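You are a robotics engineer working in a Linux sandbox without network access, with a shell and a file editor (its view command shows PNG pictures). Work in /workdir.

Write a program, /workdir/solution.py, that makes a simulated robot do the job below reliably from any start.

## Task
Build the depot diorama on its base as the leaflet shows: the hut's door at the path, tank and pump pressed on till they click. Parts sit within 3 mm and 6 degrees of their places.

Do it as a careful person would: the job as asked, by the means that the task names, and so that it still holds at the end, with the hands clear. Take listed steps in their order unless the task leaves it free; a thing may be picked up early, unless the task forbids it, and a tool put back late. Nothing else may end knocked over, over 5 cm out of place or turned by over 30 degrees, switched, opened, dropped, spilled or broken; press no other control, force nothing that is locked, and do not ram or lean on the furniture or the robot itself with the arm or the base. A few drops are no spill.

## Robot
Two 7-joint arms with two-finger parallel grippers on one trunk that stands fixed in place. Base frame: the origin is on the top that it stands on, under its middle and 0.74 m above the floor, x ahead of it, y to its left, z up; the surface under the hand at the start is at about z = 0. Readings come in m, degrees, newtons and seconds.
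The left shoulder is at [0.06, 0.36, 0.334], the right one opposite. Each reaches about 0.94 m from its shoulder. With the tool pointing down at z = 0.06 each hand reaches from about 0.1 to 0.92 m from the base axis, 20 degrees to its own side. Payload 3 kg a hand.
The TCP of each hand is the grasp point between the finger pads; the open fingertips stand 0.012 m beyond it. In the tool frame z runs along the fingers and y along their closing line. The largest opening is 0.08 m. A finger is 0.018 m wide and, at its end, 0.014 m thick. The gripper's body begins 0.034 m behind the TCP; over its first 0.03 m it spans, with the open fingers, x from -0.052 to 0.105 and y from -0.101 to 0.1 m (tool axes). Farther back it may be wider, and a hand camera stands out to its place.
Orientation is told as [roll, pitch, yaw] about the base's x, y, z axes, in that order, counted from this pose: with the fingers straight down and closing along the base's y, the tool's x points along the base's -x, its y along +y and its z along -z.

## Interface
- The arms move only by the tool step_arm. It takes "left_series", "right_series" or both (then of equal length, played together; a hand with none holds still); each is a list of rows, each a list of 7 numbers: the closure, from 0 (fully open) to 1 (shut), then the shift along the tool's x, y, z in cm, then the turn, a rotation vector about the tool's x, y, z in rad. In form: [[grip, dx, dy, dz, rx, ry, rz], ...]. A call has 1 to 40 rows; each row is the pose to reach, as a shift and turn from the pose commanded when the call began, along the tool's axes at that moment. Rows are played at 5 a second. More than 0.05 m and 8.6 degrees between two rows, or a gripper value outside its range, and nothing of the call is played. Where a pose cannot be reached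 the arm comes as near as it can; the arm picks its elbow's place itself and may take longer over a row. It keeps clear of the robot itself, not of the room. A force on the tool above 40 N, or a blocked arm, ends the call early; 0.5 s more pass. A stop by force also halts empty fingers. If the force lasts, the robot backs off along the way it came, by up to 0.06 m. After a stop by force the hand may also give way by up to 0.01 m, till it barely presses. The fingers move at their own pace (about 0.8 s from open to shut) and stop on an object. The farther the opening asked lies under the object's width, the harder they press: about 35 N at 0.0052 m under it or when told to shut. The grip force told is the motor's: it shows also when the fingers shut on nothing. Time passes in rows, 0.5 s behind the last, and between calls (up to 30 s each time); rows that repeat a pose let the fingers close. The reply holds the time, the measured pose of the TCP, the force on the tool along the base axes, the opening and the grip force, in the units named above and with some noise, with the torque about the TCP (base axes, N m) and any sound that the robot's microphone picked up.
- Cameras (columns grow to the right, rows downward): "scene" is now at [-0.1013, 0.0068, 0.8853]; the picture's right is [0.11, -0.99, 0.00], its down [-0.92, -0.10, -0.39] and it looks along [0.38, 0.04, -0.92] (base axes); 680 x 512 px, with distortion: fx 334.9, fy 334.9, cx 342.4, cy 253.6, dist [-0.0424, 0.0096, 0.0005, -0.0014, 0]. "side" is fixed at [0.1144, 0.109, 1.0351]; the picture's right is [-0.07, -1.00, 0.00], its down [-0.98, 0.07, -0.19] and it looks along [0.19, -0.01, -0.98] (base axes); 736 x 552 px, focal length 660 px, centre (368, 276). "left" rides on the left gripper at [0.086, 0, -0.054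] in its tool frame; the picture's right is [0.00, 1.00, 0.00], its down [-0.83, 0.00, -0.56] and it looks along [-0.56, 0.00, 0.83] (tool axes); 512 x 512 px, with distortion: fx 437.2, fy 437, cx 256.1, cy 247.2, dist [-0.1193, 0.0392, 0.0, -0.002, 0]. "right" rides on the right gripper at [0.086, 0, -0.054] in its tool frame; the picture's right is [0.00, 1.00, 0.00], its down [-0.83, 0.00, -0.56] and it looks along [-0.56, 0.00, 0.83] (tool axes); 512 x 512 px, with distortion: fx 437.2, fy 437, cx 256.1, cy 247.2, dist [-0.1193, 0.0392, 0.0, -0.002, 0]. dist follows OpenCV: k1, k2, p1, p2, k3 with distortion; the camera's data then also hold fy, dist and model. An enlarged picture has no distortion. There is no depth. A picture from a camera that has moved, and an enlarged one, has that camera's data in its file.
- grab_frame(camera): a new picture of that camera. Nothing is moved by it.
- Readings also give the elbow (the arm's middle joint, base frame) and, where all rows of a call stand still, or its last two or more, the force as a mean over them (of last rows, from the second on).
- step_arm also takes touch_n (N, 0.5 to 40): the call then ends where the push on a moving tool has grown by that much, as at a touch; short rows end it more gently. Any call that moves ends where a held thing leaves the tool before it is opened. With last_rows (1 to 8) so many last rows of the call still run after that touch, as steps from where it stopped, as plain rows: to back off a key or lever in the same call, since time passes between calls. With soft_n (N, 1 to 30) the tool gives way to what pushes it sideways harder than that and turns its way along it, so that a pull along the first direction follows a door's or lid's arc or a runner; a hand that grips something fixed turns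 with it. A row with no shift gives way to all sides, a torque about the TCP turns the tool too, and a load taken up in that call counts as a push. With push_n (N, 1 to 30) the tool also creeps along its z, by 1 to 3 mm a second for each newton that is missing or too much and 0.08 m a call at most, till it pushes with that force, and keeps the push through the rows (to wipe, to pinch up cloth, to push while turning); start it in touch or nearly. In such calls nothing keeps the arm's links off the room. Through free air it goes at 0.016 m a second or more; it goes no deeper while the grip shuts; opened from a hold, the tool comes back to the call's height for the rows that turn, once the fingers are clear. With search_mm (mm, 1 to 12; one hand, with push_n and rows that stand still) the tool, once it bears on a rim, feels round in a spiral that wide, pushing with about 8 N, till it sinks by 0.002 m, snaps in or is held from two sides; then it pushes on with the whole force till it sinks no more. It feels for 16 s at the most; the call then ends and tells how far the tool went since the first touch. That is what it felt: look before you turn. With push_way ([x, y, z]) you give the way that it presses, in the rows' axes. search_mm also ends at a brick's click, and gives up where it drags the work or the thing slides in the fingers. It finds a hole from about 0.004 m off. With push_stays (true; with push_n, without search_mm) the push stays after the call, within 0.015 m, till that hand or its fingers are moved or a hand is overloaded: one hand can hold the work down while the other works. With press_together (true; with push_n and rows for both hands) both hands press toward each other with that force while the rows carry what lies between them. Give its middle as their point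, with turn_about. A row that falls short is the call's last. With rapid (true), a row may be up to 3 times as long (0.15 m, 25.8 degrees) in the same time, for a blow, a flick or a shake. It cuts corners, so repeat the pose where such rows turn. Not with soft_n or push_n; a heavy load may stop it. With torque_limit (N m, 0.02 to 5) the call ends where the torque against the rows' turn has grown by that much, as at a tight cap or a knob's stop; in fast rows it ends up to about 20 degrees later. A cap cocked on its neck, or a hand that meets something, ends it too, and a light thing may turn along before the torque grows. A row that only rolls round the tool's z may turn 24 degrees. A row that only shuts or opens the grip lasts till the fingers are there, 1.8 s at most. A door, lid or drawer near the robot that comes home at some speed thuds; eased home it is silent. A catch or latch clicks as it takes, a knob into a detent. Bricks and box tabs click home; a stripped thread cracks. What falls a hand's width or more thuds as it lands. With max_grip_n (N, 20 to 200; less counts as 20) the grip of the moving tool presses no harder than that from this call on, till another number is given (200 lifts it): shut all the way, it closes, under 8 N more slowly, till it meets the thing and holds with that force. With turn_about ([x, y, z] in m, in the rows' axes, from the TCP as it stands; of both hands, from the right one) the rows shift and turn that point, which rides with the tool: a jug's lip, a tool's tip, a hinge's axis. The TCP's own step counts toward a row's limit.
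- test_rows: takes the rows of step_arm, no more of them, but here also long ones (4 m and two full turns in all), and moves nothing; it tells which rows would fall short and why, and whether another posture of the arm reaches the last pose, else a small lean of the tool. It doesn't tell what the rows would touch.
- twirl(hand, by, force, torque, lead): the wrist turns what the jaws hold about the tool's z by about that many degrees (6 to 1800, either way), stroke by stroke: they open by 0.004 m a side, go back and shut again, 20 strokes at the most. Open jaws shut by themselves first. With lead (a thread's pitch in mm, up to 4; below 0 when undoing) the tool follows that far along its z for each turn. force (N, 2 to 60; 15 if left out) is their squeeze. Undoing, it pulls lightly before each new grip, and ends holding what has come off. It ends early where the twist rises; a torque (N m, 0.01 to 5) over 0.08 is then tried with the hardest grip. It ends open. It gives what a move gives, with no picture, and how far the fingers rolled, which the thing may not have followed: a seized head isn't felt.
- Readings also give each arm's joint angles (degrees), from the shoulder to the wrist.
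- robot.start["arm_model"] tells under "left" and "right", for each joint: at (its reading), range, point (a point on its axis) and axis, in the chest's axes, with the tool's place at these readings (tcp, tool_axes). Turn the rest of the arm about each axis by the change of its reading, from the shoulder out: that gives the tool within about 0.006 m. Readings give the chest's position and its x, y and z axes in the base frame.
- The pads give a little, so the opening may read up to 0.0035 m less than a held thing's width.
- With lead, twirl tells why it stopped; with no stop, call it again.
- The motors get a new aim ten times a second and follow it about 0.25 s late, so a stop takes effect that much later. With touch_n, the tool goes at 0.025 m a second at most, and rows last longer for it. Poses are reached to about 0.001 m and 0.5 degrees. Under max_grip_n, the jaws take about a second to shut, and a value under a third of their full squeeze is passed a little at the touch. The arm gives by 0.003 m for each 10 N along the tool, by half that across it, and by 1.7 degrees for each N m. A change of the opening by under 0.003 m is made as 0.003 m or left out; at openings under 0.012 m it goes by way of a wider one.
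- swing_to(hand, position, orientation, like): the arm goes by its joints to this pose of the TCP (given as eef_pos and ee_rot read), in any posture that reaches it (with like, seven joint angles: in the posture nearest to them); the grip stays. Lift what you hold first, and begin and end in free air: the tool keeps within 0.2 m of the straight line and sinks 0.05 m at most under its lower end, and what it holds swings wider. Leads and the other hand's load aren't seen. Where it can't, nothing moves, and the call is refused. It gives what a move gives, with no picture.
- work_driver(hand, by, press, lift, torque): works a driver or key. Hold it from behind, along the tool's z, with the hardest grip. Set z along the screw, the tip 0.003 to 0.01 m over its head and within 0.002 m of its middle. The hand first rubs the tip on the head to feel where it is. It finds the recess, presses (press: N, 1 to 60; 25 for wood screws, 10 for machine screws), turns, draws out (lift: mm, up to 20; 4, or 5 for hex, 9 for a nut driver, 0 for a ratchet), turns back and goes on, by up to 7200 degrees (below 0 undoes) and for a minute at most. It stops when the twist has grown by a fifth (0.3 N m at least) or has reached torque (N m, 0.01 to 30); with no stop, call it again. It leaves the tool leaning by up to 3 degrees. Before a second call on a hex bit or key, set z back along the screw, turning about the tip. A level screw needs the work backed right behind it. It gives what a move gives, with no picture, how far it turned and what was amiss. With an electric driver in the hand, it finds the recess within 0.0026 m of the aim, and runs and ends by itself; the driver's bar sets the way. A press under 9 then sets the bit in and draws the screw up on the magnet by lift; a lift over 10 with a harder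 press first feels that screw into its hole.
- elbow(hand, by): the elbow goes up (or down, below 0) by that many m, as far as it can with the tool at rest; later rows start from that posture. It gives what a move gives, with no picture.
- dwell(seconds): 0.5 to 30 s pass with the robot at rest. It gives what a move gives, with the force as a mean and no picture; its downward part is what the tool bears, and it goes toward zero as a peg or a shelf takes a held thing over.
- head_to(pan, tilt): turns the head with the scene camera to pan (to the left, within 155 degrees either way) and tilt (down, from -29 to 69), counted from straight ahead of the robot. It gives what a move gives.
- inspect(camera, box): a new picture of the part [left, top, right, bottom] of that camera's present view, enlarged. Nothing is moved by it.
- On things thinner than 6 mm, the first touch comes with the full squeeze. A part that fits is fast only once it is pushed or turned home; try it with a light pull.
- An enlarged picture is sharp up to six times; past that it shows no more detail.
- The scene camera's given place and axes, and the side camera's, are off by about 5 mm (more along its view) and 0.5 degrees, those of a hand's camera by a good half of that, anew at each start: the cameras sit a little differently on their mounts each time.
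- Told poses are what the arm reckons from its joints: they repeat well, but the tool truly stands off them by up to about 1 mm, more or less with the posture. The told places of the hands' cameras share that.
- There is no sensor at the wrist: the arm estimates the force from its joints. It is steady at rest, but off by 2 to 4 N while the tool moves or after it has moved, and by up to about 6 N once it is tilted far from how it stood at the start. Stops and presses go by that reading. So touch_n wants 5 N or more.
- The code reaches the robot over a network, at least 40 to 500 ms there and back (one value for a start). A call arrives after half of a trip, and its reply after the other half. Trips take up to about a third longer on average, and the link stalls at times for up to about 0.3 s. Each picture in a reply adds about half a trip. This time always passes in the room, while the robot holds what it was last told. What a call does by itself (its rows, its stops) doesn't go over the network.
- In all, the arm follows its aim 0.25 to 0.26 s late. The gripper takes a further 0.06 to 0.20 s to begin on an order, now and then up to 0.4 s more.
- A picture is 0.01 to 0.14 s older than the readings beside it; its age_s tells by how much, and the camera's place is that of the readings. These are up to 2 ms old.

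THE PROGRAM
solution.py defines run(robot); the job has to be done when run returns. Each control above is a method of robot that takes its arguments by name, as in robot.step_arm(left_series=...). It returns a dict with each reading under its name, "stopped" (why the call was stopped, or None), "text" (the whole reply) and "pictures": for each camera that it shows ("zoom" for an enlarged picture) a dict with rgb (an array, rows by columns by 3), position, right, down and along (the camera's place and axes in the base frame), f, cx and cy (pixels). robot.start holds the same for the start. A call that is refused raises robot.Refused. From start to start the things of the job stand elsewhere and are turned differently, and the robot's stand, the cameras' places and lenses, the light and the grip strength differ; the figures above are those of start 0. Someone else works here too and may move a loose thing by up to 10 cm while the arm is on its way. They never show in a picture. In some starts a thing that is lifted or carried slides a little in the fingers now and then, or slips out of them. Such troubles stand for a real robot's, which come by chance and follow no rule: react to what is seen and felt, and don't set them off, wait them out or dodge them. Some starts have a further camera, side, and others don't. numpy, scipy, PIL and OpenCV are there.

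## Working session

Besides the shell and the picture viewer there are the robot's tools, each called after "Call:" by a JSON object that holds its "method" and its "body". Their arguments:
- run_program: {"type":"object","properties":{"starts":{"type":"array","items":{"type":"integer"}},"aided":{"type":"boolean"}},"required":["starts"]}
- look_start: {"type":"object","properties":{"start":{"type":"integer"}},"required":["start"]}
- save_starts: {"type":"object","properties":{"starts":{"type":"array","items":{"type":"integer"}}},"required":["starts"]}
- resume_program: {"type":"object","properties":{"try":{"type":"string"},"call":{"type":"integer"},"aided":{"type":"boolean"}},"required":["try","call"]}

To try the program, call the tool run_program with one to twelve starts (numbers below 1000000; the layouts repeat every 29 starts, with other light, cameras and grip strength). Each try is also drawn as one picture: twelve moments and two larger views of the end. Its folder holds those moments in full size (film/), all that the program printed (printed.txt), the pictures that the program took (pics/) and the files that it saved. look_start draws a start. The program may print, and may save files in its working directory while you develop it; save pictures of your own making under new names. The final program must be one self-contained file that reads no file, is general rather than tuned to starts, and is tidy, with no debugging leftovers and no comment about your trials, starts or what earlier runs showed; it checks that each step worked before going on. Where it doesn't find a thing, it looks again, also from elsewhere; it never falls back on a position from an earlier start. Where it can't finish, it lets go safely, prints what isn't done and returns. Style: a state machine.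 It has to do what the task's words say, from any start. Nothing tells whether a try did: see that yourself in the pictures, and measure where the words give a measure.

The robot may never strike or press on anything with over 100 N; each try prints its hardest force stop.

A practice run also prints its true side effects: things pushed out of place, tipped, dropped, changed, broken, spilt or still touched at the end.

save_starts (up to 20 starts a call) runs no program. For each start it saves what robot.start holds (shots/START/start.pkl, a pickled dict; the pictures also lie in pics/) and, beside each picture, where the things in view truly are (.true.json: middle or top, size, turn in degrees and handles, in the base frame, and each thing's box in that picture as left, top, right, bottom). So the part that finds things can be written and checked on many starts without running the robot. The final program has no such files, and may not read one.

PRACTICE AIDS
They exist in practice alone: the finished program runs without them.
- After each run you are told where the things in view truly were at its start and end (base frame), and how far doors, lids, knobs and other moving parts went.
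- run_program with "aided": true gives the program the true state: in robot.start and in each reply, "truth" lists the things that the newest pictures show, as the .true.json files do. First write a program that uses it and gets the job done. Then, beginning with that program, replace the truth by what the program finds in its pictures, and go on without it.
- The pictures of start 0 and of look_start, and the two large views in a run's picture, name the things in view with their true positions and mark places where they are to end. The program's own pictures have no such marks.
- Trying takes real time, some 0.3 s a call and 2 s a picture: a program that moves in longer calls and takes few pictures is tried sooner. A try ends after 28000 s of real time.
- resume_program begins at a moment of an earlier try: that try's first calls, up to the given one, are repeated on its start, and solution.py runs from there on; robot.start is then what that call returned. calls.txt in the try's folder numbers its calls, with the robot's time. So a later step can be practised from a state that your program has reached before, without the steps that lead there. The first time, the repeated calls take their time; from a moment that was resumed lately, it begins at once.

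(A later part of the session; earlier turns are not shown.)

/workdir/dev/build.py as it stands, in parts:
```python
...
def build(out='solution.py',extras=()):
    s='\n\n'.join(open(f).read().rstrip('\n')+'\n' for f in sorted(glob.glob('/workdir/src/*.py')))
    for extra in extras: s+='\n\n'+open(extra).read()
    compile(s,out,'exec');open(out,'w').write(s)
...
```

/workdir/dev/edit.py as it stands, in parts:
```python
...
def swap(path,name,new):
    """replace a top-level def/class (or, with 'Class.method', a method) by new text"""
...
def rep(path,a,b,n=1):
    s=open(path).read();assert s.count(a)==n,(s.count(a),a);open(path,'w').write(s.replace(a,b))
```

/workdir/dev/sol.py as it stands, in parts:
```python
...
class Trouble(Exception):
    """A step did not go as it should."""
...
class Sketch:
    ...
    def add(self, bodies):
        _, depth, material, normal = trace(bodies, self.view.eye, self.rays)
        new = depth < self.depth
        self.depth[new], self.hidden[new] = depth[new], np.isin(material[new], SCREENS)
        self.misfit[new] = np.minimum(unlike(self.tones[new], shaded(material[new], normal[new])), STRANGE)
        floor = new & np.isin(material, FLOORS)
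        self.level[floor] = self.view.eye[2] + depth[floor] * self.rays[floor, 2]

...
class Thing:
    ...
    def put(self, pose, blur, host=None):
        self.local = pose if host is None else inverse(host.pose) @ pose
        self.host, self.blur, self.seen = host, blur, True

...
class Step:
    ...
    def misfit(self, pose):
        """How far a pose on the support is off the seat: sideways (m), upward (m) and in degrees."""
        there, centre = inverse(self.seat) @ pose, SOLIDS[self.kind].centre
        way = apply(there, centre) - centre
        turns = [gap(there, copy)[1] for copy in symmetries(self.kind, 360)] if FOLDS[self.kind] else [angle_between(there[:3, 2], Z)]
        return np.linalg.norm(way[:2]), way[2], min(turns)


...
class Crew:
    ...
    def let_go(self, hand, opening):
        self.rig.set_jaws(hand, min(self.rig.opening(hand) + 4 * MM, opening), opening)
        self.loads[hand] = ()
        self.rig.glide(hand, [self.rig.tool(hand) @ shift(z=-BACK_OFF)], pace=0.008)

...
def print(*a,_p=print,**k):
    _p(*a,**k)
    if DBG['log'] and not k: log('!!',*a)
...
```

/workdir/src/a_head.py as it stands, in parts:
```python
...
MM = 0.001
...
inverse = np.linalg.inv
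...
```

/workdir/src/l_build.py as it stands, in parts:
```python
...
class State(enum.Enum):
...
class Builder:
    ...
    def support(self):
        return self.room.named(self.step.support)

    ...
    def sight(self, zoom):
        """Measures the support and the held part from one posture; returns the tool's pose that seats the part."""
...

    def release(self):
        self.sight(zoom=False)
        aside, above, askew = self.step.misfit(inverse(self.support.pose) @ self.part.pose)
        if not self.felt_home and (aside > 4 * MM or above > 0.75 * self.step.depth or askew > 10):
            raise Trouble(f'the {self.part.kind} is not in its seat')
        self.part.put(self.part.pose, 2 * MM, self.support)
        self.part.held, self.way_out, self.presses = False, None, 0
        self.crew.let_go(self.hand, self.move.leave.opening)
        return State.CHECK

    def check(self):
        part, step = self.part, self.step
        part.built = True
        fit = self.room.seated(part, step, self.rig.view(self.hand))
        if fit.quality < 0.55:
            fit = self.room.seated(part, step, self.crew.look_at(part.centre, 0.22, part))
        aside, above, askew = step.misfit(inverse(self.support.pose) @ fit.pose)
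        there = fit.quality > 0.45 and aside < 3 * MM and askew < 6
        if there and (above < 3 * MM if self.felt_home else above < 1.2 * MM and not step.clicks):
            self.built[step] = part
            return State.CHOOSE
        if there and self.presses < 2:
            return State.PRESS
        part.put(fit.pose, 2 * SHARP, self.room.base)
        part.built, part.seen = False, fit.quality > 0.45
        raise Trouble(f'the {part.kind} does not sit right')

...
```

```bash
cd /workdir && cat src/g_room.py dev/worlds.py dev/debug.py dev/lg.py dev/edit.py dev/build.py
```

```text
# --------------------------------------------------------- what stands where

PARTS = ('window wall', 'end wall', 'end wall', 'door wall', 'roof', 'tank', 'tree', 'trestle', 'pump', 'pipe',
         'pole', 'fence', 'fence')
SLACK = {**dict.fromkeys(SOLIDS, 0.3 * MM), **dict.fromkeys(WALLS + ('base',), 0.0), 'tree': MM, 'leaflet': MM}
KIT_RADIUS = 0.62
SHARP = 3.5 * MM


class Thing:
    """A thing of the job where it was last seen; blur (m) is how far off that may be."""

    def __init__(self, kind):
        self.kind, self.solid = kind, SOLIDS[kind]
        self.host, self.local, self.blur = None, None, 1.0
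        self.seen = self.held = self.built = False
        self.mirages = []

    @property
    def pose(self):
        return self.local if self.host is None else self.host.pose @ self.local

    @property
    def centre(self):
        return apply(self.pose, self.solid.centre)

    @property
    def found(self):
        return self.seen and (self.host is None or self.host.found)

    def rides(self, thing):
        return self.host is not None and (self.host is thing or self.host.rides(thing))

    def put(self, pose, blur, host=None):
        self.local = pose if host is None else inverse(host.pose) @ pose
        self.host, self.blur, self.seen = host, blur, True

    def covers(self, points):
        """Which points lie over this fixture."""
        return np.all(np.abs(apply(inverse(self.pose), points)[..., :2]) < self.solid.high[:2], -1)


def view_error(view, point):
    """How far a view may misplace what it shows at a point."""
    return 0.5 * MM + np.linalg.norm(point - view.eye) * (0.007 if view.camera.name in HANDS else 0.014)


def shown_share(solid, pose, eye, around, view=None):
    """How much of a body is in sight from an eye, and within a view's frame."""
    points = apply(pose, solid.skin[::len(solid.skin) // 80 + 1])
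    free = trace(around, eye, unit(points - eye))[1] > np.linalg.norm(points - eye, axis=1) - 4 * MM
    return (free if view is None else free & view.shows(points)).mean()


class Room:
    """The things of the job, kept up to date by each new view."""

    def __init__(self, arms):
        self.stands = np.vstack([STAND + arm.shoulder * [1, 1, 0] for arm in arms.values()])
        self.things = [Thing(kind) for kind in FIXTURES + PARTS]
        self.heaps = np.zeros((0, 3))

    @property
    def base(self):
        return self.things[0]

    @property
    def floors(self):
        return self.things[:3]

    @property
    def parts(self):
        return self.things[len(FIXTURES):]

    def loose(self, kind):
        """The part of a kind that is to be built in next."""
        return max((t for t in self.parts if t.kind == kind and not t.built), key=lambda t: t.found)

    def imagined(self, base_pose, steps):
        """The room as it would be with the base in a pose and these steps done."""
        room = copy.deepcopy(self, {id(solid): solid for solid in SOLIDS.values()})
        room.base.put(base_pose, MM)
        for step in steps:
            part = room.loose(step.kind)
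            part.put(room.named(step.support).pose @ step.seat, MM)
            part.built = True
        return room

    def named(self, kind):
        return next(t for t in self.things if t.kind == kind)

    def missing(self):
        return [t for t in self.things if not t.seen and not t.held]

    def bodies(self, *but):
        return [(TABLE, np.eye(4))] + [(t.solid, t.pose) for t in self.things if t.found and t not in but]

    def level(self, points):
        """The height of the table, board or base under points."""
        return np.max([np.zeros(np.shape(points)[:-1])]
                      + [t.covers(points) * (GROUND if t is self.base else BOARD_TOP) * MM
                         for t in self.floors if t.seen], axis=0)

    def stands(self, thing, pose):
        """Whether a thing in a pose stands upright on one floor."""
        feet = self.level(apply(pose, thing.solid.outer[thing.solid.outer[:, 2] < MM]))
        return thing.kind in FIXTURES or (angle_between(pose[:3, 2], Z) < 6 and not np.ptp(feet))

    def settled(self, thing, pose, eye):
        """A pose slid along the line of sight till it rests on its floor."""
        points, centre = apply(pose, thing.solid.outer), apply(pose, thing.solid.centre)
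        if self.stands(thing, pose):
            pose = about(centre, swing_onto(pose[:3, 2], Z)) @ pose
            points = pose[None, :3, 3]
        rise = (self.level(points) * (thing.kind not in FIXTURES) - points[:, 2]).max()
        return shift(*(centre - eye) * rise / min(centre[2] - eye[2], -0.03)) @ pose

    def measure(self, thing, view, start, blur, solid=None):
        """Fits a resting thing in a view, from a pose that may be off by blur."""
        solid, error = solid or thing.solid, view_error(view, start[:3, 3]) / MM
        riders = [t for t in self.things if t.rides(thing) and t.seen and not t.held]
        around = self.bodies(thing, *riders) + [(t.solid, start @ inverse(thing.pose) @ t.pose) for t in riders]
        height, tilt = (0.4, error / 20) if thing.kind in FIXTURES else (0.4, 0.8) if self.stands(thing, start) else (1.5, 4)
        prior = leeway(blur / MM, max(height, error / 3), tilt, np.degrees(blur / solid.radius) + 3 * (thing.kind not in FIXTURES))
        return fit_pose(solid, start, [view], around, 1.5 * blur, prior, self.settled(thing, start, view.eye),
                        slack=SLACK[thing.kind])

    def accept(self, thing, pose, view):
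        """Takes a pose that was seen in a view for a thing's own."""
        blur, first = view_error(view, pose[:3, 3]), thing.local is None
        if blur > SHARP:
            pose = self.settled(thing, pose, view.eye)
        hosts = [t for t in self.floors if t.seen and thing.kind not in FIXTURES and t.covers(pose[:3, 3])]
        thing.put(pose, blur, *hosts[:1])
        for kind, x, y in HOLDERS.get(thing.kind, ()) if first else ():
            for part in [t for t in self.parts if t.kind == kind and t.local is None][:1]:
                part.put(pose @ shift(x * MM, y * MM, BOARD_TOP * MM), 4 * MM, thing)

    def review(self, view, things=None):
        """Checks things against a view: corrects those that are there, and strikes those that are gone."""
        gain = colour_gain(view, self.bodies())
        if gain is not None:
            view.camera.gain = gain
            view.balance(gain)
        for thing in self.things if things is None else things:
            if not thing.found or thing.held or thing.built:
                continue
            fixture, error = thing.kind in FIXTURES, view_error(view, thing.centre)
            if not fixture and (view.camera.name not in HANDS or thing.solid.radius < 22 * view.pixel_size(thing.centre)):
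                continue
            share = shown_share(thing.solid, thing.pose, view.eye, self.bodies(thing) + view.screens, view)
            if share < (0.2 if fixture else 0.4):
                continue
            fit = self.measure(thing, view, thing.pose, thing.blur + error + MM)
            if fit.quality > 0.5:
                if thing is self.base and fit.quality > 0.6 and share > 0.35:
                    fit = self.calibrate(view, fit)
                if error < 2.5 * thing.blur:
                    self.accept(thing, fit.pose, view)
            elif share > 0.55 or things is not None:
                thing.seen = False
                if thing.blur > 2 * error:
                    thing.mirages.append(thing.centre)

    def calibrate(self, view, fit):
        """Corrects a camera's mount by the base, which lies flat on the table."""
        flat = about(fit.pose[:3, 3], swing_onto(fit.pose[:3, 2], Z)) @ fit.pose
        before = view.pose
        view.camera.learn(view, self.base.solid, fit, shift(z=-flat[2, 3]) @ flat, leeway(500, 0.6, 0.1, 90))
        fit.pose = view.pose @ inverse(before) @ fit.pose
        return fit

    def search(self, view, things):
        """Looks for missing things in a view."""
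        sketch = Sketch(view, self.bodies(), 2.5 * MM) if things else None
        for thing in things:
            fixture, best = thing.kind in FIXTURES, Fit(None)
            stocked = thing.kind in HOLDERS and thing.local is None
            for pose in [] if thing.seen else sketch.candidates(thing.kind):
                centre = apply(pose, thing.solid.centre)
                remote = self.base.local is not None and np.linalg.norm(centre - self.base.centre) > KIT_RADIUS
                refuted = any(np.linalg.norm(centre - place) < 0.03 for place in thing.mirages)
                tiny = thing.solid.radius < 19 * view.pixel_size(centre)
                if remote or tiny or best.quality > 0.85 or (refuted and view_error(view, centre) > SHARP):
                    continue
                fit = self.measure(thing, view, pose, 4 * MM + 0.03 * thing.solid.radius, LOOKS[thing.kind] if stocked else None)
                if fit.quality > best.quality and shown_share(thing.solid, fit.pose, view.eye, view.screens, view) > 0.3:
                    best = fit
            if best.quality > (0.55 if fixture else 0.64):
                self.accept(thing, best.pose, view)
                sketch.add([(t.solid, t.pose) for t in self.things if thing in (t, t.host)])

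    def follow(self, support, views, reach):
        """Measures the base anew in views from near by, and a part on it that is to bear another."""
        base = self.base
        fit = fit_pose(base.solid, base.pose, views, self.bodies(base), reach, leeway(2, 0.6, 0.15, 0.5), count=500)
        if fit.quality > 0.5:
            base.put(fit.pose, MM)
        elif fit.points > 60:
            base.seen = False
        if support is not base and base.seen:
            fit = fit_pose(support.solid, support.pose, views, self.bodies(support), reach, leeway(1, 0.3, 0.1, 1),
                           slack=SLACK[support.kind])
            if fit.quality > 0.5:
                support.put(fit.pose, MM, base)

    def seated(self, part, step, view):
        """Fits a part that should stand in its seat, or in the way to it."""
        support = self.named(step.support)
        self.follow(support, [view], 3 * MM)
        seat = min(support.pose @ step.seat @ symmetries(part.kind, 15), key=lambda pose: gap(pose, part.pose)[1])
        fits = [fit_pose(part.solid, start, [view], self.bodies(part), 3 * MM, leeway(0.6, free, 1, 1.5), slack=SLACK[part.kind])
                for start, free in ((seat, 1), (shift(z=part.pose[2, 3] - seat[2, 3]) @ seat, 4))]
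        fit = fits[int(fits[1].quality > fits[0].quality + 0.03)]
        if fit.quality > 0.45:
            part.put(fit.pose, MM, support)
        return fit

    def lose(self, part, pose):
        """Notes that a part has fallen from a pose."""
        centre = apply(pose, part.solid.centre)
        part.put(set_on(part.solid, frame(pose[:3, :3]), centre, self.level(centre)), 1.0)
        part.held = part.seen = False

    def note_clutter(self, view):
        """Takes large strange patches for heaps that grow toward their middles."""
        sketch = Sketch(view, self.bodies(), 6 * MM)
        clutter = sketch.clutter()
        inward = cv2.distanceTransform(clutter.astype(np.uint8), cv2.DIST_L2, 3)[clutter] / sketch.span(1.0)
        points = view.on_level(sketch.pixels(np.argwhere(clutter)[:, ::-1]), 0.01)
        points[:, 2] = np.minimum(0.012 + 0.45 * inward, 0.08)
        self.heaps = np.vstack([self.heaps, points])
"""Rooms for the 29 layouts from the saved truth (planner tests)."""
from viz import *
import types
TRUTH=pickle.load(open('/workdir/dev/truth0.pkl','rb'))
def true_pose(t,az=0):
    R=turn(Z,t['yaw'])
    if t.get('tilt',0)>15: R=turn(Z,t['yaw']+az)@turn(Y,t['tilt'])
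    return frame(at=t['centre'])@R@shift(0,0,-t['size'][2]/2)
EXTRA={11:('roof',None),18:('roof',None),12:('leaflet',None)}
def world(s):
    st=pickle.load(open(f'/workdir/shots/{s}/start.pkl','rb'));rig=Rig(types.SimpleNamespace(start=st));room=Room(rig.arms)
    T=[t for t in TRUTH[s] if t['name'] in KIND];P={}
    for t in T: P.setdefault(KIND[t['name']],[]).append(t)
    def board(name,a,b):
        h=HOLDERS[name];u=np.subtract(P[h[a][0]][0]['centre'],np.mean([t['centre'] for t in P[h[b][0]]],0));hb=np.mean([x[1:] for x in h if x[0]==h[b][0]],0);v=np.subtract(h[a][1:],hb)
        R=turn(Z,np.degrees(np.arctan2(u[1],u[0])-np.arctan2(v[1],v[0])));c=P[h[a][0]][0]['centre']
        return shift(c[0],c[1])@R@shift(-h[a][1]*MM,-h[a][2]*MM)
    room.things[1].put(board('yard board',0,1),MM);room.things[2].put(board('hut board',0,2),MM)
    for th in room.things:
        if th.seen: continue
        if P.get(th.kind):
            t=P[th.kind].pop();best=None
            for az in ((95,275) if th.kind=='pipe' else (0,90,180,270)):
                p=true_pose(t,az);pts=apply(p,th.solid.skin[::7])
                d=min([.002]+[o.solid.distance(apply(inverse(o.pose),pts[pts[:,2]>.012])).min(initial=1) for o in room.things if o.seen]) if t.get('tilt',0)>15 and (pts[:,2]>.012).any() else 0
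                if best is None or d>best[0]+.001: best=d,p
            p=best[1]
            if th.kind not in FIXTURES: o=apply(p,th.solid.outer);p=shift(z=(room.level(o)-o[:,2]).max())@p
            if th.kind=='leaflet' and abs(t['yaw']+90)>45: p=p@turn(Z,-90 if abs(t['yaw'])<45 else 180)
            th.put(p,MM)
            if s==0 and th.kind=='pipe': th.put(pickle.load(open('/workdir/dev/W0.pkl','rb'))['pipe'],MM)
        else:
            fits=pickle.load(open('/workdir/dev/det.pkl','rb'))[s];p=[f[2] for f in fits if f[0]==th.kind][0]
            o=apply(p,th.solid.outer);th.put(shift(z=((room.level(o) if th.kind=='roof' else 0)-o[:,2]).max())@p,MM)
    return rig,room
def lean(T): return f"{angle_between(T[:3,2],-Z)*(1 if T[2,0]>=0 else -1):.0f}"
if __name__=='__main__':
    for s in map(int,sys.argv[1:]) if sys.argv[1:] else range(29):
        rig,room=world(s);line=f'{s}:';t0=time.time();tr=0;at=dict(PARK);nl=0;hands=''
        p=handier_base(rig,room,room.base.pose)
        if p is not None:
            m=Planner(rig,room,room.base,None,[]).best_move(room.base.pose,Goals('seat',LIFT,[(0,p)]),MOST_COST)
            line+=f' SLIDE {twist(inverse(room.base.pose)@p)} {m and round(m.cost,1)} {time.time()-t0:.0f}s;';room.base.put(p,MM)
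        for step in STEPS:
            part=[t for t in room.parts if t.kind==step.kind and not t.built][0];seat=room.named(step.support).pose@step.seat
            offer=None
            for n in range(4):
                t1=time.time();pl=Planner(rig,room,part,step,[],offer);m=pl.plan();t1=time.time()-t1
                if m is None and not offer and (c:=pl.clearing()): line+=f' CLEAR {c[0].kind} {c[1].cost:.1f};';c[0].put(c[1].goal,MM);continue
                if m is None: line+=f' {step.kind} NONE';break
                hands+=m.hand[0]
                if m.cost>3.5 or m.purpose!='seat' or t1>8 or n: line+=f' {step.kind[:5]}{dict(seat="",rest="*",offer=">")[m.purpose]} {m.cost:.1f} {lean(m.take.tool)}/{lean(m.leave.tool)} w{m.grip.width*1000:.0f}{f" {t1:.0f}s" if t1>8 else ""};'
                t1=time.time();rival=offer.leave.posture if offer else PARK[other(m.hand)];full=Space(rig,m.hand,Obstacles(room),rival);at[other(m.hand)]=PARK[other(m.hand)]
                sp=Space(rig,m.hand,Obstacles(room,[part]),PARK[other(m.hand)])
                jobs=[(full,at[m.hand],m.take.empty,load_balls(m.take.opening)),(sp,m.take.laden,m.leave.laden,load_balls(m.grip.width,part.solid,inverse(m.grip.pose)))]
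                if offer: jobs.append((Space(rig,offer.hand,Obstacles(room),m.take.posture),offer.leave.empty,PARK[offer.hand],load_balls(.03)))
                for k,(S,a,b,l) in enumerate(jobs):
                    r=S.route(a,b,l)
                    if r is None: line+=f' NOROUTE({step.kind},{k})'
                    else: nl+=sum(len(S.legs(p,q)) for p,q in zip(r,r[1:]))
                at[m.hand]=m.leave.empty;tr+=time.time()-t1
                part.put(m.goal,MM);offer=m if m.purpose=='offer' else None
                if m.purpose=='seat': break
            part.put(seat,MM);part.built=True
        print(line,hands,f'legs {nl} {time.time()-t0:.0f}s (route {tr:.0f})',flush=True)
# ---- practice-only layer
import pickle,time,os,sys,traceback
np.set_printoptions(precision=2,suppress=True,linewidth=200)
DBG=dict(n=0,calls=0,log=None,b=None)
def log(*a):
    print(*a,file=DBG['log'],flush=True)
def print(*a,_p=print,**k):
    _p(*a,**k)
    if DBG['log'] and not k: log('!!',*a)
def show(P):
    return f"{(P[:3,3]*1000).round(2)} rpy{Rotation.from_matrix(P[:3,:3]).as_euler('xyz',degrees=True).round(2)}"
def twist(P):
    v=to_twist(P);return f"{(v[:3]*1000).round(2)}mm {np.degrees(v[3:]).round(2)}deg"
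NAMES={id(s):k for k,s in list(LOOKS.items())+list(SOLIDS.items())}
def solid_of(k): return SOLIDS[k]
def step_of(i): return STEPS[i]
_red=Solid.__reduce_ex__
Solid.__reduce_ex__=lambda s,p:(solid_of,(NAMES[id(s)],)) if id(s) in NAMES else (Solid,(s.pieces,s.spacing/MM))
Step.__reduce_ex__=lambda s,p:(step_of,(STEPS.index(s),))
class Pick(pickle.Pickler):
    def persistent_id(self,o):
        if o is DBG['b'].rig.robot: return 'robot'
        if callable(o) and globals().get(getattr(o,'__name__',''))is o and getattr(o,'__module__',None)==Solid.__module__: return o.__name__
class Unpick(pickle.Unpickler):
    def persistent_load(self,k): return DBG.get('robot') if k=='robot' else globals()[k]
def dump(o,name): Pick(open(name,'wb')).dump(o)
def undump(name): return Unpick(open(name,'rb')).load()
View.__getstate__=lambda v:{**v.__dict__,'image':None,'rgb':cv2.imencode('.png',v.rgb)[1]}
def _set(v,d): v.__dict__.update(d);v.rgb=cv2.imdecode(v.rgb,1);v.balance(d.get('used',np.ones(3)))
View.__setstate__=_set
_bal=View.balance
def bal(v,g): v.used=g;_bal(v,g)
View.balance=bal
_fit=fit_pose
def fit_pose(solid,start,views,around,reach,prior,anchor=None,**k):
    f=_fit(solid,start,views,around,reach,prior,anchor,**k);who=sys._getframe(1).f_code.co_name
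    if who=='measure': who=sys._getframe(2).f_code.co_name
    if DBG['log'] and (who!='search' or f.quality>.5):
        d=offset_from(f.pose,start,solid.centre)
        log(f"    fit#{len(DBG['fits'])} {who} {NAMES.get(id(solid),'fingers')} q={f.quality:.2f} n={f.points} d={(d[:3]*1000).round(2)} {np.degrees(d[3:]).round(2)}")
        DBG['fits'].append(dict(solid=solid,start=start,views=views,eyes=[v.pose for v in views],around=around,reach=reach,prior=prior,anchor=anchor,k=k,pose=f.pose))
    return f
_call=Rig.call
def call(self,control,**a):
    DBG['calls']+=1;r=_call(self,control,**a);h=a.get('hand') or ('left' if 'left_series' in a else 'right' if 'right_series' in a else None)
    extra={k:v for k,v in r.items() if not k.startswith(('left_','right_','chest','head','left joints','right joints','taken','stopped in')) and k not in('clock','text','pictures','truth','stopped')}
    o={k:v for k,v in a.items() if k not in('left_series','right_series','position','orientation','like','hand','push_way')}
    s=f"  {DBG['calls']} {control} {o if o else ''}"
    if h:
        s+=f" {h[0]} {(self.tool(h)[:3,3]*1000).round(2)} F{self.force(h).round(1)} o{self.opening(h)*1000:.1f}"
        if 'like' in a: s+=f" dq{np.abs(np.subtract(a['like'],r[h+'_joint angles'])).max():.0f}"
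        else: s+=f" rows{len(a[h+'_series'])} T{np.array(r[h+'_torque']).round(2)}"
    log(s,(r.get('stopped') or '').split('; the commanded')[0].replace('the force on the tool changed by as much as was asked','touch'),extra or '');return r
Rig.call=call
_adv=Builder.advance
def advance(self):
    n=DBG['n']=DBG['n']+1;DBG['fits']=[];dump((DBG['calls'],self),f'state/{n:03d}.pkl')
    log(f"[{n}] {self.state.name} {self.part.kind if self.part else ''} call={DBG['calls']} t={self.rig.readings['clock']:.0f} cpu={time.process_time():.0f}")
    was=self.state
    try: s=_adv(self)
    finally:
        if DBG['fits']: dump(DBG['fits'],f'state/{n:03d}_fits.pkl')
    m=self.move
    if was in(State.PLAN,State.CARRY) and m: log(f"    move {m.purpose} {m.hand} cost {m.cost:.1f} lean {angle_between(m.take.tool[:3,2],-Z):.0f}/{angle_between(m.leave.tool[:3,2],-Z):.0f} w{m.grip.width*1000:.1f} open{m.take.opening*1000:.0f} grip {show(m.grip.pose)}")
    if was in(State.RELEASE,State.CHECK) and self.part.local is not None: log('    on seat',twist(inverse(self.support.pose@self.step.seat)@self.part.pose),(np.array(self.step.misfit(inverse(self.support.pose)@self.part.pose))*[1000,1000,1]).round(1),self.felt_home)
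    if was is State.INSERT: log(f'    shortfall {self.shortfall()*1000:.1f}')
    return s
Builder.advance=advance
def start(robot,resume=None):
    os.makedirs('state',exist_ok=True);DBG['log']=open('log.txt','w');DBG['robot']=robot
    if resume:
        DBG['calls'],b=undump(resume);b.rig.readings.update({k:v for k,v in robot.start.items() if k!='pictures'})
    else: b=Builder(robot)
    DBG['b']=b;return b
def run(robot):
    b=start(robot)
    try: b.run()
    except Exception: log(traceback.format_exc());print(traceback.format_exc()[-600:])
"""python3 dev/lg.py RUN [a-b] : short log (states, troubles) or the full log of states a..b"""
import sys,re,glob
def rundir(r): return glob.glob(f'/workdir/runs/*{r}')[-1] if 'start' in r else sorted(glob.glob(f'/workdir/runs/*_start{r}'))[-1]
L=open(rundir(sys.argv[1])+'/log.txt').read().split('\n')
def tidy(l):
    l=re.sub(r'''"(left|right) joints allow[^\]]*\],? ?''','',l).replace("{'taken': ''}",'').replace('{}','');l=re.sub(r' +',' ',l).replace('[ ','[').replace(' ]',']');return l[:int(260)]
if len(sys.argv)>2:
    for rg in sys.argv[2:]:
        a,b=map(int,(rg+'-'+rg).split('-')[:2]);n=0
        for l in L:
            m=re.match(r'\[(\d+)\]',l);n=int(m[1]) if m else n
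            if a<=n<=b and 'grab_frame' not in l: print(tidy(l))
else:
    out='';n=0
    for l in L:
        m=re.match(r'\[(\d+)\] (\w+) (.*) call=(\d+) t=(\d+)',l)
        if m:
            n=m[1]
            if m[2]=='LOCATE' and last=='CHOOSE' or m[2] in('INSPECT','FINISH'): out+=f'\n[{n}] t={m[5]} {m[3] or m[2]}:'
            if m[2] in('PRESS','REST','OFFER'): out+=f' {m[2]}[{n}]'
            last=m[2]
        elif l.startswith('!!'): out+=f" ![{n}]{l.split(': ',1)[-1][:60]}"
        elif 'search_mm' in l: out+=' S'
        elif 'click' in l: out+=' click'
        elif l.startswith('    shortfall'): out+=' sf'+l.split()[1]
        elif l.startswith('    move') and last=='PLAN': w=l.split();out+=f' {w[2][0]}{w[4]}/{w[6]}'
        elif l.startswith('    on seat') and last=='CHECK': out+=' '+tidy(l.split('deg')[1]).replace('True','').replace('False','unfelt')
        elif 'Error' in l: out+='\n'+l
    print(out)
import re
def swap(path,name,new):
    """replace a top-level def/class (or, with 'Class.method', a method) by new text"""
    s=open(path).read()
    if '.' in name:
        c,m=name.split('.');a=re.search(rf'^class {c}\b',s,re.M).start()
        k=re.compile(rf'^(    @\w+\n)?    def {m}\(',re.M).search(s,a);e=re.compile(r'^(?:    def |    @|\S)',re.M).search(s,k.end())
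    else:
        k=re.search(rf'^(def|class) {name}\b',s,re.M);e=re.compile(r'^\S',re.M).search(s,k.end())
    end=e.start() if e else len(s);old=s[k.start():end];tail=old[len(old.rstrip('\n')):]
    open(path,'w').write(s[:k.start()]+(new.strip('\n')+tail if new.strip() else '')+s[end:])
def rep(path,a,b,n=1):
    s=open(path).read();assert s.count(a)==n,(s.count(a),a);open(path,'w').write(s.replace(a,b))
import glob,sys
def build(out='solution.py',extras=()):
    s='\n\n'.join(open(f).read().rstrip('\n')+'\n' for f in sorted(glob.glob('/workdir/src/*.py')))
    for extra in extras: s+='\n\n'+open(extra).read()
    compile(s,out,'exec');open(out,'w').write(s)
if __name__=='__main__':
    build('/workdir/dev/sol.py',['/workdir/dev/debug.py'])
    if len(sys.argv)>1: build('/workdir/solution.py',[] if sys.argv[1]=='final' else ['/workdir/dev/debug.py']+[a for a in sys.argv[1:] if a!='debug'])
```

```bash
cd /workdir && cat > dev/tmp0.py <<'EOF'
from edit import *
L='/workdir/src/l_build.py'
swap(L,'Builder.release','''
    def release(self):
        self.part.put(self.tool @ self.in_hand, 2 * MM)
        if not self.felt_home and not self.step.clicks:
            self.sight(zoom=False)
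            aside, above, askew = self.step.misfit(inverse(self.support.pose) @ self.part.pose)
            if aside > 4 * MM or above > 0.75 * self.step.depth or askew > 10:
                raise Trouble(f'the {self.part.kind} is not in its seat')
        self.part.put(self.part.pose, 2 * MM, self.support)
        self.part.held, self.way_out, self.presses = False, None, 0
        self.crew.let_go(self.hand, self.move.leave.opening)
        return State.CHECK
''')
rep(L,'''        if there and (above < 3 * MM if self.felt_home else above < 1.2 * MM and not step.clicks):
''','''        if self.felt_home if step.clicks else there and above < (3 * MM if self.felt_home else 1.2 * MM):
''')
EOF
python3 dev/tmp0.py && python3 dev/build.py debug && grep -n "^FOLDS\|^LIES" -A4 src/*.py | head -30
```

```text
src/b_shapes.py:319:FOLDS = {**dict.fromkeys(SOLIDS, 2), **dict.fromkeys(('pipe', 'tank', 'pump', 'tree'), 0), 'trestle': 4,
src/b_shapes.py-320-         **dict.fromkeys(FIXTURES, 1)}
src/b_shapes.py-321-# The ways in which a thing can lie, beside standing upright.
src/b_shapes.py:322:LIES = {'pipe': ((Y, 84.3),), 'pump': ((Y, 91.4),), 'trestle': ((Y, 87.5), (Y, 154)),
src/b_shapes.py-323-        'tank': ((Y, 88.6), (Y, 161)), 'tree': ((Y, 107), (Y, 68)), 'pole': ((X, 90),), 'fence': ((X, 90),),
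src/b_shapes.py-324-        'roof': ((X, 126), (Y, 90), (X, 180)), **dict.fromkeys(WALLS, ((X, 90),))}
src/b_shapes.py-325-# What a thing is recognised by: a board with its parts, the leaflet by its lowest figures.
src/b_shapes.py-326-LOOKS = {**SOLIDS, 'leaflet': Solid(SOLIDS['leaflet'].pieces[2:4] + [('paper', block((-92, 168), (-96, -95), (0, 1)))]),
```

Call:
{"method": "run_program", "body": {"starts": [3]}}

```text
start 3: the program ran to its end; ended at 7 s after 4 calls; force stops 0; side effects: none; picture: runs/015_start3/film.png
truly, at the start (base frame, m): diorama base middle [0.343, 0.056, 0.034], turned -92.0 degrees; door wall middle [0.38, 0.317, 0.036], turned -89.0 degrees; window wall middle [0.484, 0.319, 0.036], turned -89.0 degrees; end wall middle [0.328, 0.316, 0.036], turned -89.0 degrees; end wall middle [0.432, 0.318, 0.036], turned -89.0 degrees; hut roof middle [0.112, 0.2, 0.024], turned 50.0 degrees; stove pipe middle [0.467, -0.37, 0.006], turned -102.0 degrees; tower trestle middle [0.188, -0.068, 0.048], turned -103.0 degrees; telegraph pole middle [0.49, -0.157, 0.078], turned -89.0 degrees; fir tree middle [0.422, -0.156, 0.071], turned -113.0 degrees; picket fence middle [0.246, -0.175, 0.033], turned -89.0 degrees; picket fence middle [0.306, -0.174, 0.033], turned -89.0 degrees; water tank middle [0.357, -0.277, 0.029], turned -7.0 degrees; fuel pump middle [0.307, -0.264, 0.034], turned -89.0 degrees; diorama leaflet middle [0.635, -0.012, 0.133], turned -88.0 degrees; nose case middle [0.465, -0.515, 0.024], turned -89.0 degrees
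truly, at the end (base frame, m): diorama base middle [0.343, 0.056, 0.034], turned -92.0 degrees; door wall middle [0.38, 0.317, 0.036], turned -89.0 degrees; window wall middle [0.484, 0.319, 0.036], turned -89.0 degrees; end wall middle [0.328, 0.316, 0.036], turned -89.0 degrees; end wall middle [0.432, 0.318, 0.036], turned -89.0 degrees; hut roof middle [0.112, 0.2, 0.024], turned 50.0 degrees; stove pipe middle [0.467, -0.37, 0.006], turned -102.0 degrees; tower trestle middle [0.188, -0.068, 0.048], turned -103.0 degrees; telegraph pole middle [0.49, -0.157, 0.078], turned -89.0 degrees; fir tree middle [0.422, -0.156, 0.071], turned -113.0 degrees; picket fence middle [0.246, -0.175, 0.033], turned -89.0 degrees; picket fence middle [0.306, -0.174, 0.033], turned -89.0 degrees; water tank middle [0.357, -0.277, 0.029], turned -7.0 degrees; fuel pump middle [0.307, -0.264, 0.034], turned -89.0 degrees
^^^^^^^^^^^^^^^^^^^^^^
  File "solution.py", line 1324, in search
    fit = self.measure(thing, view, pose, 4 * MM + 0.03 * thing.solid.radius, LOOKS[thing.kind] if stocked else None)
  File "solution.py", line 1263, in measure
    return fit_pose(solid, start, [view], around, 1.5 * blur, prior, self.settled(thing, start, view.eye),
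                                                                     ~~~~~~~~~~~~^^^^^^^^^^^^^^^^^^^^^^^^
  File "solution.py", line 1250, in settled
    if self.stands(thing, pose):
       ~~~~~~~~~~~^^^^^^^^^^^^^
TypeError: 'numpy.ndarray' object is not callable
```

```bash
cd /workdir && sed -i 's/def stands(self, thing, pose)/def upright(self, thing, pose)/; s/self\.stands(thing/self.upright(thing/g' src/g_room.py && grep -n "stands" src/*.py | cut -c1-150
cat > dev/lint.py <<'EOF'
"""crude lint of the final build: undefined/unused names, attributes never set, unused attributes, long lines"""
import ast,builtins,sys,re,collections
from build import build
build('/tmp/final.py');src=open('/tmp/final.py').read();T=ast.parse(src)
import symtable
top=symtable.symtable(src,'f','exec');G={s.get_name() for s in top.get_symbols() if s.is_assigned() or s.is_imported() or s.is_namespace()}
used=set()
def walk(t):
    for s in t.get_symbols():
        if s.is_global() and s.is_referenced():
            used.add(s.get_name())
            if s.get_name() not in G and not hasattr(builtins,s.get_name()): print('undefined',s.get_name(),'in',t.get_name())
    for c in t.get_children(): walk(c)
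walk(top);print('unused globals',sorted(G-used-{'run'}))
for f in ast.walk(T):
    if isinstance(f,ast.FunctionDef):
        st={n.id for n in ast.walk(f) if isinstance(n,ast.Name) and isinstance(n.ctx,ast.Store)}|{a.arg for a in f.args.args}
        ld={n.id for n in ast.walk(f) if isinstance(n,ast.Name) and isinstance(n.ctx,ast.Load)}
        if st-ld-{'_','self'}: print('unused local',f.name,st-ld-{'_','self'})
sets={n.attr for n in ast.walk(T) if isinstance(n,ast.Attribute) and isinstance(n.ctx,ast.Store)}
loads={n.attr for n in ast.walk(T) if isinstance(n,ast.Attribute) and isinstance(n.ctx,ast.Load)}
meth=set()
for c in T.body:
    if isinstance(c,ast.ClassDef):
        m={f.name for f in c.body if isinstance(f,ast.FunctionDef)};meth|=m if c.name!='Builder' else set()
        mine=lambda ctx:{n.attr for n in ast.walk(c) if isinstance(n,ast.Attribute) and isinstance(n.ctx,ctx) and isinstance(n.value,ast.Name) and n.value.id=='self'}
        if m&mine(ast.Store): print('clash',c.name,m&mine(ast.Store))
        if mine(ast.Load)-m-mine(ast.Store): print('unset',c.name,mine(ast.Load)-m-mine(ast.Store))
print('unused attrs',sorted((sets|meth)-loads-{'__init__'}))
print('long lines',sum(len(l)>125 for l in src.split('\n')),'of',src.count('\n'))
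EOF
python3 dev/lint.py; python3 dev/build.py debug
```

```text
src/b_shapes.py:251:    for width, z, stands in ((40, 130, (10, 17)), (30, 116, (5, 12))):
src/b_shapes.py:254:                   for x in stands for s in (-1, 1)]
src/g_room.py:1:# --------------------------------------------------------- what stands where
src/g_room.py:59:        self.stands = np.vstack([STAND + arm.shoulder * [1, 1, 0] for arm in arms.values()])
src/g_room.py:105:        """Whether a thing in a pose stands upright on one floor."""
src/h_space.py:11:    """Points on all that stands on the table, and on what may stand at the wall beside the kit."""
src/h_space.py:24:                           for t in things if t not in but] + [MAST.skin, room.stands, *more])
src/i_plan.py:297:        """A loose neighbour that keeps the hands from the part, and the move that stands it aside; or None."""
src/j_steps.py:38:    fixed = [room.stands, room.heaps, MAST.skin] + [apply(t.pose, t.solid.skin) for t in things if t.kind in FIXTURES]
unused globals ['_']
unused attrs []
long lines 15 of 2476
```

Call:
{"method": "run_program", "body": {"starts": [3]}}

```text
start 3: the program ran to its end; ended at 762 s after 456 calls; force stops 0; side effects: none; picture: runs/016_start3/film.png
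truly, at the start (base frame, m): diorama base middle [0.343, 0.056, 0.034], turned -92.0 degrees; door wall middle [0.38, 0.317, 0.036], turned -89.0 degrees; window wall middle [0.484, 0.319, 0.036], turned -89.0 degrees; end wall middle [0.328, 0.316, 0.036], turned -89.0 degrees; end wall middle [0.432, 0.318, 0.036], turned -89.0 degrees; hut roof middle [0.112, 0.2, 0.024], turned 50.0 degrees; stove pipe middle [0.467, -0.37, 0.006], turned -102.0 degrees; tower trestle middle [0.188, -0.068, 0.048], turned -103.0 degrees; telegraph pole middle [0.49, -0.157, 0.078], turned -89.0 degrees; fir tree middle [0.422, -0.156, 0.071], turned -113.0 degrees; picket fence middle [0.246, -0.175, 0.033], turned -89.0 degrees; picket fence middle [0.306, -0.174, 0.033], turned -89.0 degrees; water tank middle [0.357, -0.277, 0.029], turned -7.0 degrees; fuel pump middle [0.307, -0.264, 0.034], turned -89.0 degrees; diorama leaflet middle [0.635, -0.012, 0.133], turned -88.0 degrees; nose case middle [0.465, -0.515, 0.024], turned -89.0 degrees
truly, at the end (base frame, m): diorama base middle [0.343, 0.056, 0.034], turned -92.0 degrees; door wall middle [0.354, 0.118, 0.052], turned -92.0 degrees; window wall middle [0.421, 0.115, 0.052], turned -92.0 degrees; end wall middle [0.386, 0.067, 0.052], turned -2.0 degrees; end wall middle [0.389, 0.166, 0.052], turned -2.0 degrees; hut roof middle [0.387, 0.117, 0.097], turned 88.0 degrees; stove pipe middle [0.387, 0.117, 0.128], turned -24.0 degrees; tower trestle middle [0.398, -0.008, 0.058], turned -2.0 degrees; telegraph pole middle [0.313, 0.173, 0.08], turned -92.0 degrees; fir tree middle [0.334, -0.048, 0.073], turned -89.0 degrees; picket fence middle [0.259, -0.034, 0.035], turned -92.0 degrees; picket fence middle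 [0.261, 0.056, 0.035], turned -92.0 degrees; water tank middle [0.398, -0.008, 0.115], turned -102.0 degrees; fuel pump middle [0.314, 0.029, 0.05], turned -133.0 degrees
Could not see how it sits in the fingers and bring it to its goal: the right arm did not get there: stopped (right hand): the held thing left the tool; the commanded pose is now the measured one.
Could not see how it sits in the fingers and bring it to its goal: the left arm did not get there: stopped (left hand): the held thing left the tool; the commanded pose is now the measured one.
The diorama is built.
```

View /workdir/runs/016_start3/film.png

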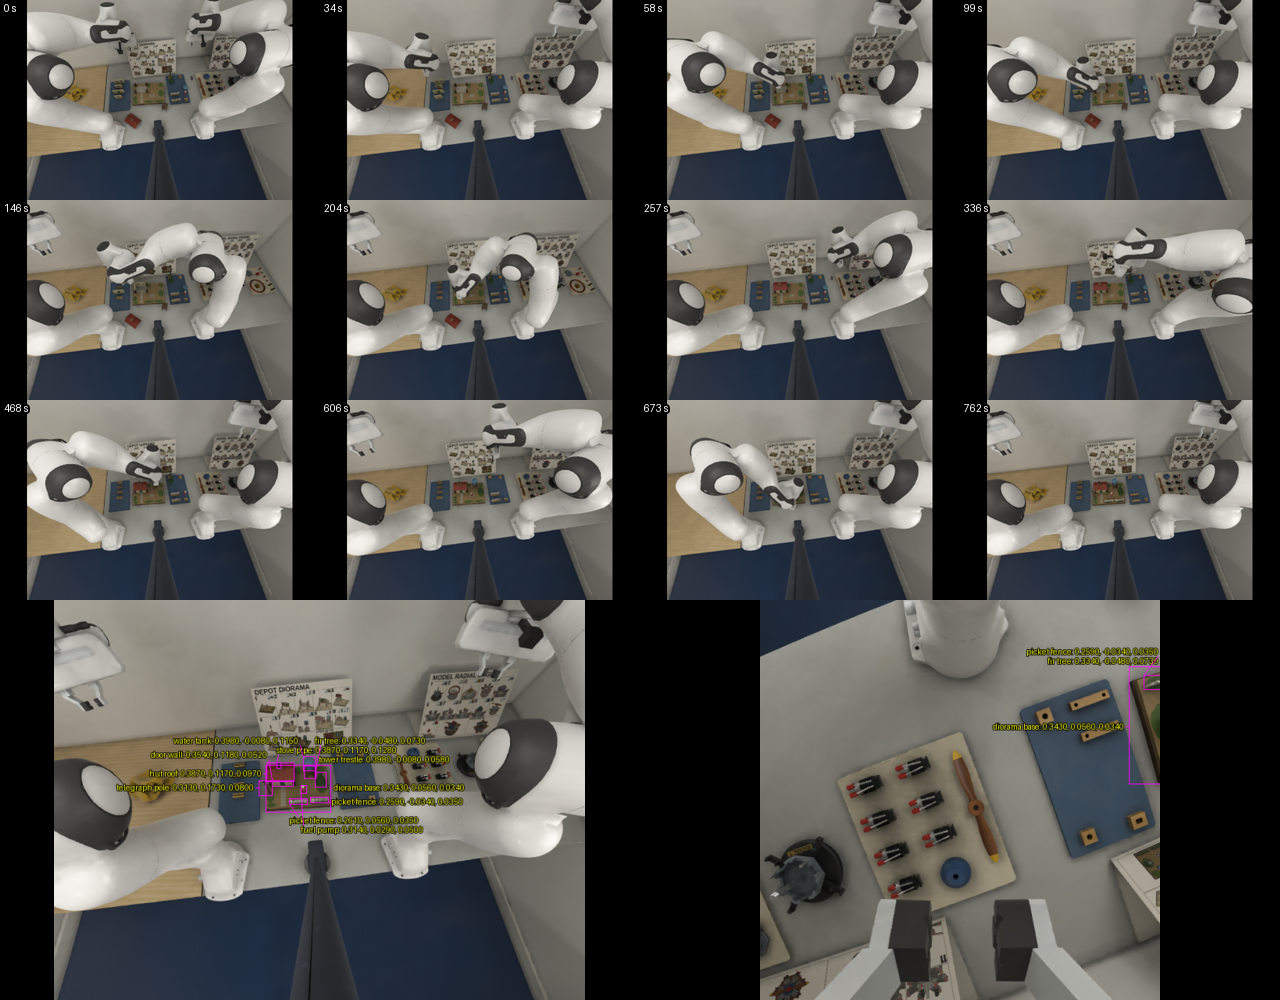

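```bash
cd /workdir && python3 dev/lg.py 3
```

```text
[4] t=28 LOCATE: l1.2/0/0 sf-0.3  [0.1 0.1 0.4] 
[14] t=73 LOCATE: l0.5/0/0 sf-0.1  [0.3 -0.2 0.6] 
[24] t=115 LOCATE: r0.6/1/0 sf0.8  [0.3 0.1 0.2] 
[34] t=169 LOCATE: r0.3/0/0 sf0.6  [0.1 0.1 0.4] 
[44] t=210 LOCATE: r1.2/15/15 sf1.4  [1.1 1.6 0.7] 
[54] t=251 LOCATE: r4.1/22/68 ![58]the right arm did not get there: stopped (right hand): the h r7.2/24/30 OFFER[65] l4.1/90/15 sf-1.7  [0.2 -1.5 0.7] unfelt
[75] t=380 LOCATE: l0.6/1/0 sf0.2  [0.2 -0.7 0.5] 
[85] t=423 LOCATE: l0.3/0/0 sf0.4  [0.5 -0.2 0.9] 
[95] t=464 LOCATE: l1.0/0/0 ![99]the left arm did not get there: stopped (left hand): the hel l1.1/22/22 sf-3.3  [0.5 -0.7 0.2] 
[111] t=541 LOCATE: l0.2/0/0 sf1.2  [0.8 0.6 0.5] 
[121] t=582 LOCATE: r0.2/0/0 sf-0.4  [0.2 0.2 0.1] 
[131] t=627 LOCATE: l2.2/15/15 sf-0.6  [0.4 0.7 0.5] 
[141] t=680 LOCATE: l2.9/7/7 sf-0.5  [0.2 0.1 0.6] 
[151] t=724 INSPECT:
[153] t=755 INSPECT:
[154] t=755 FINISH: ![154]!! The diorama is built.
```

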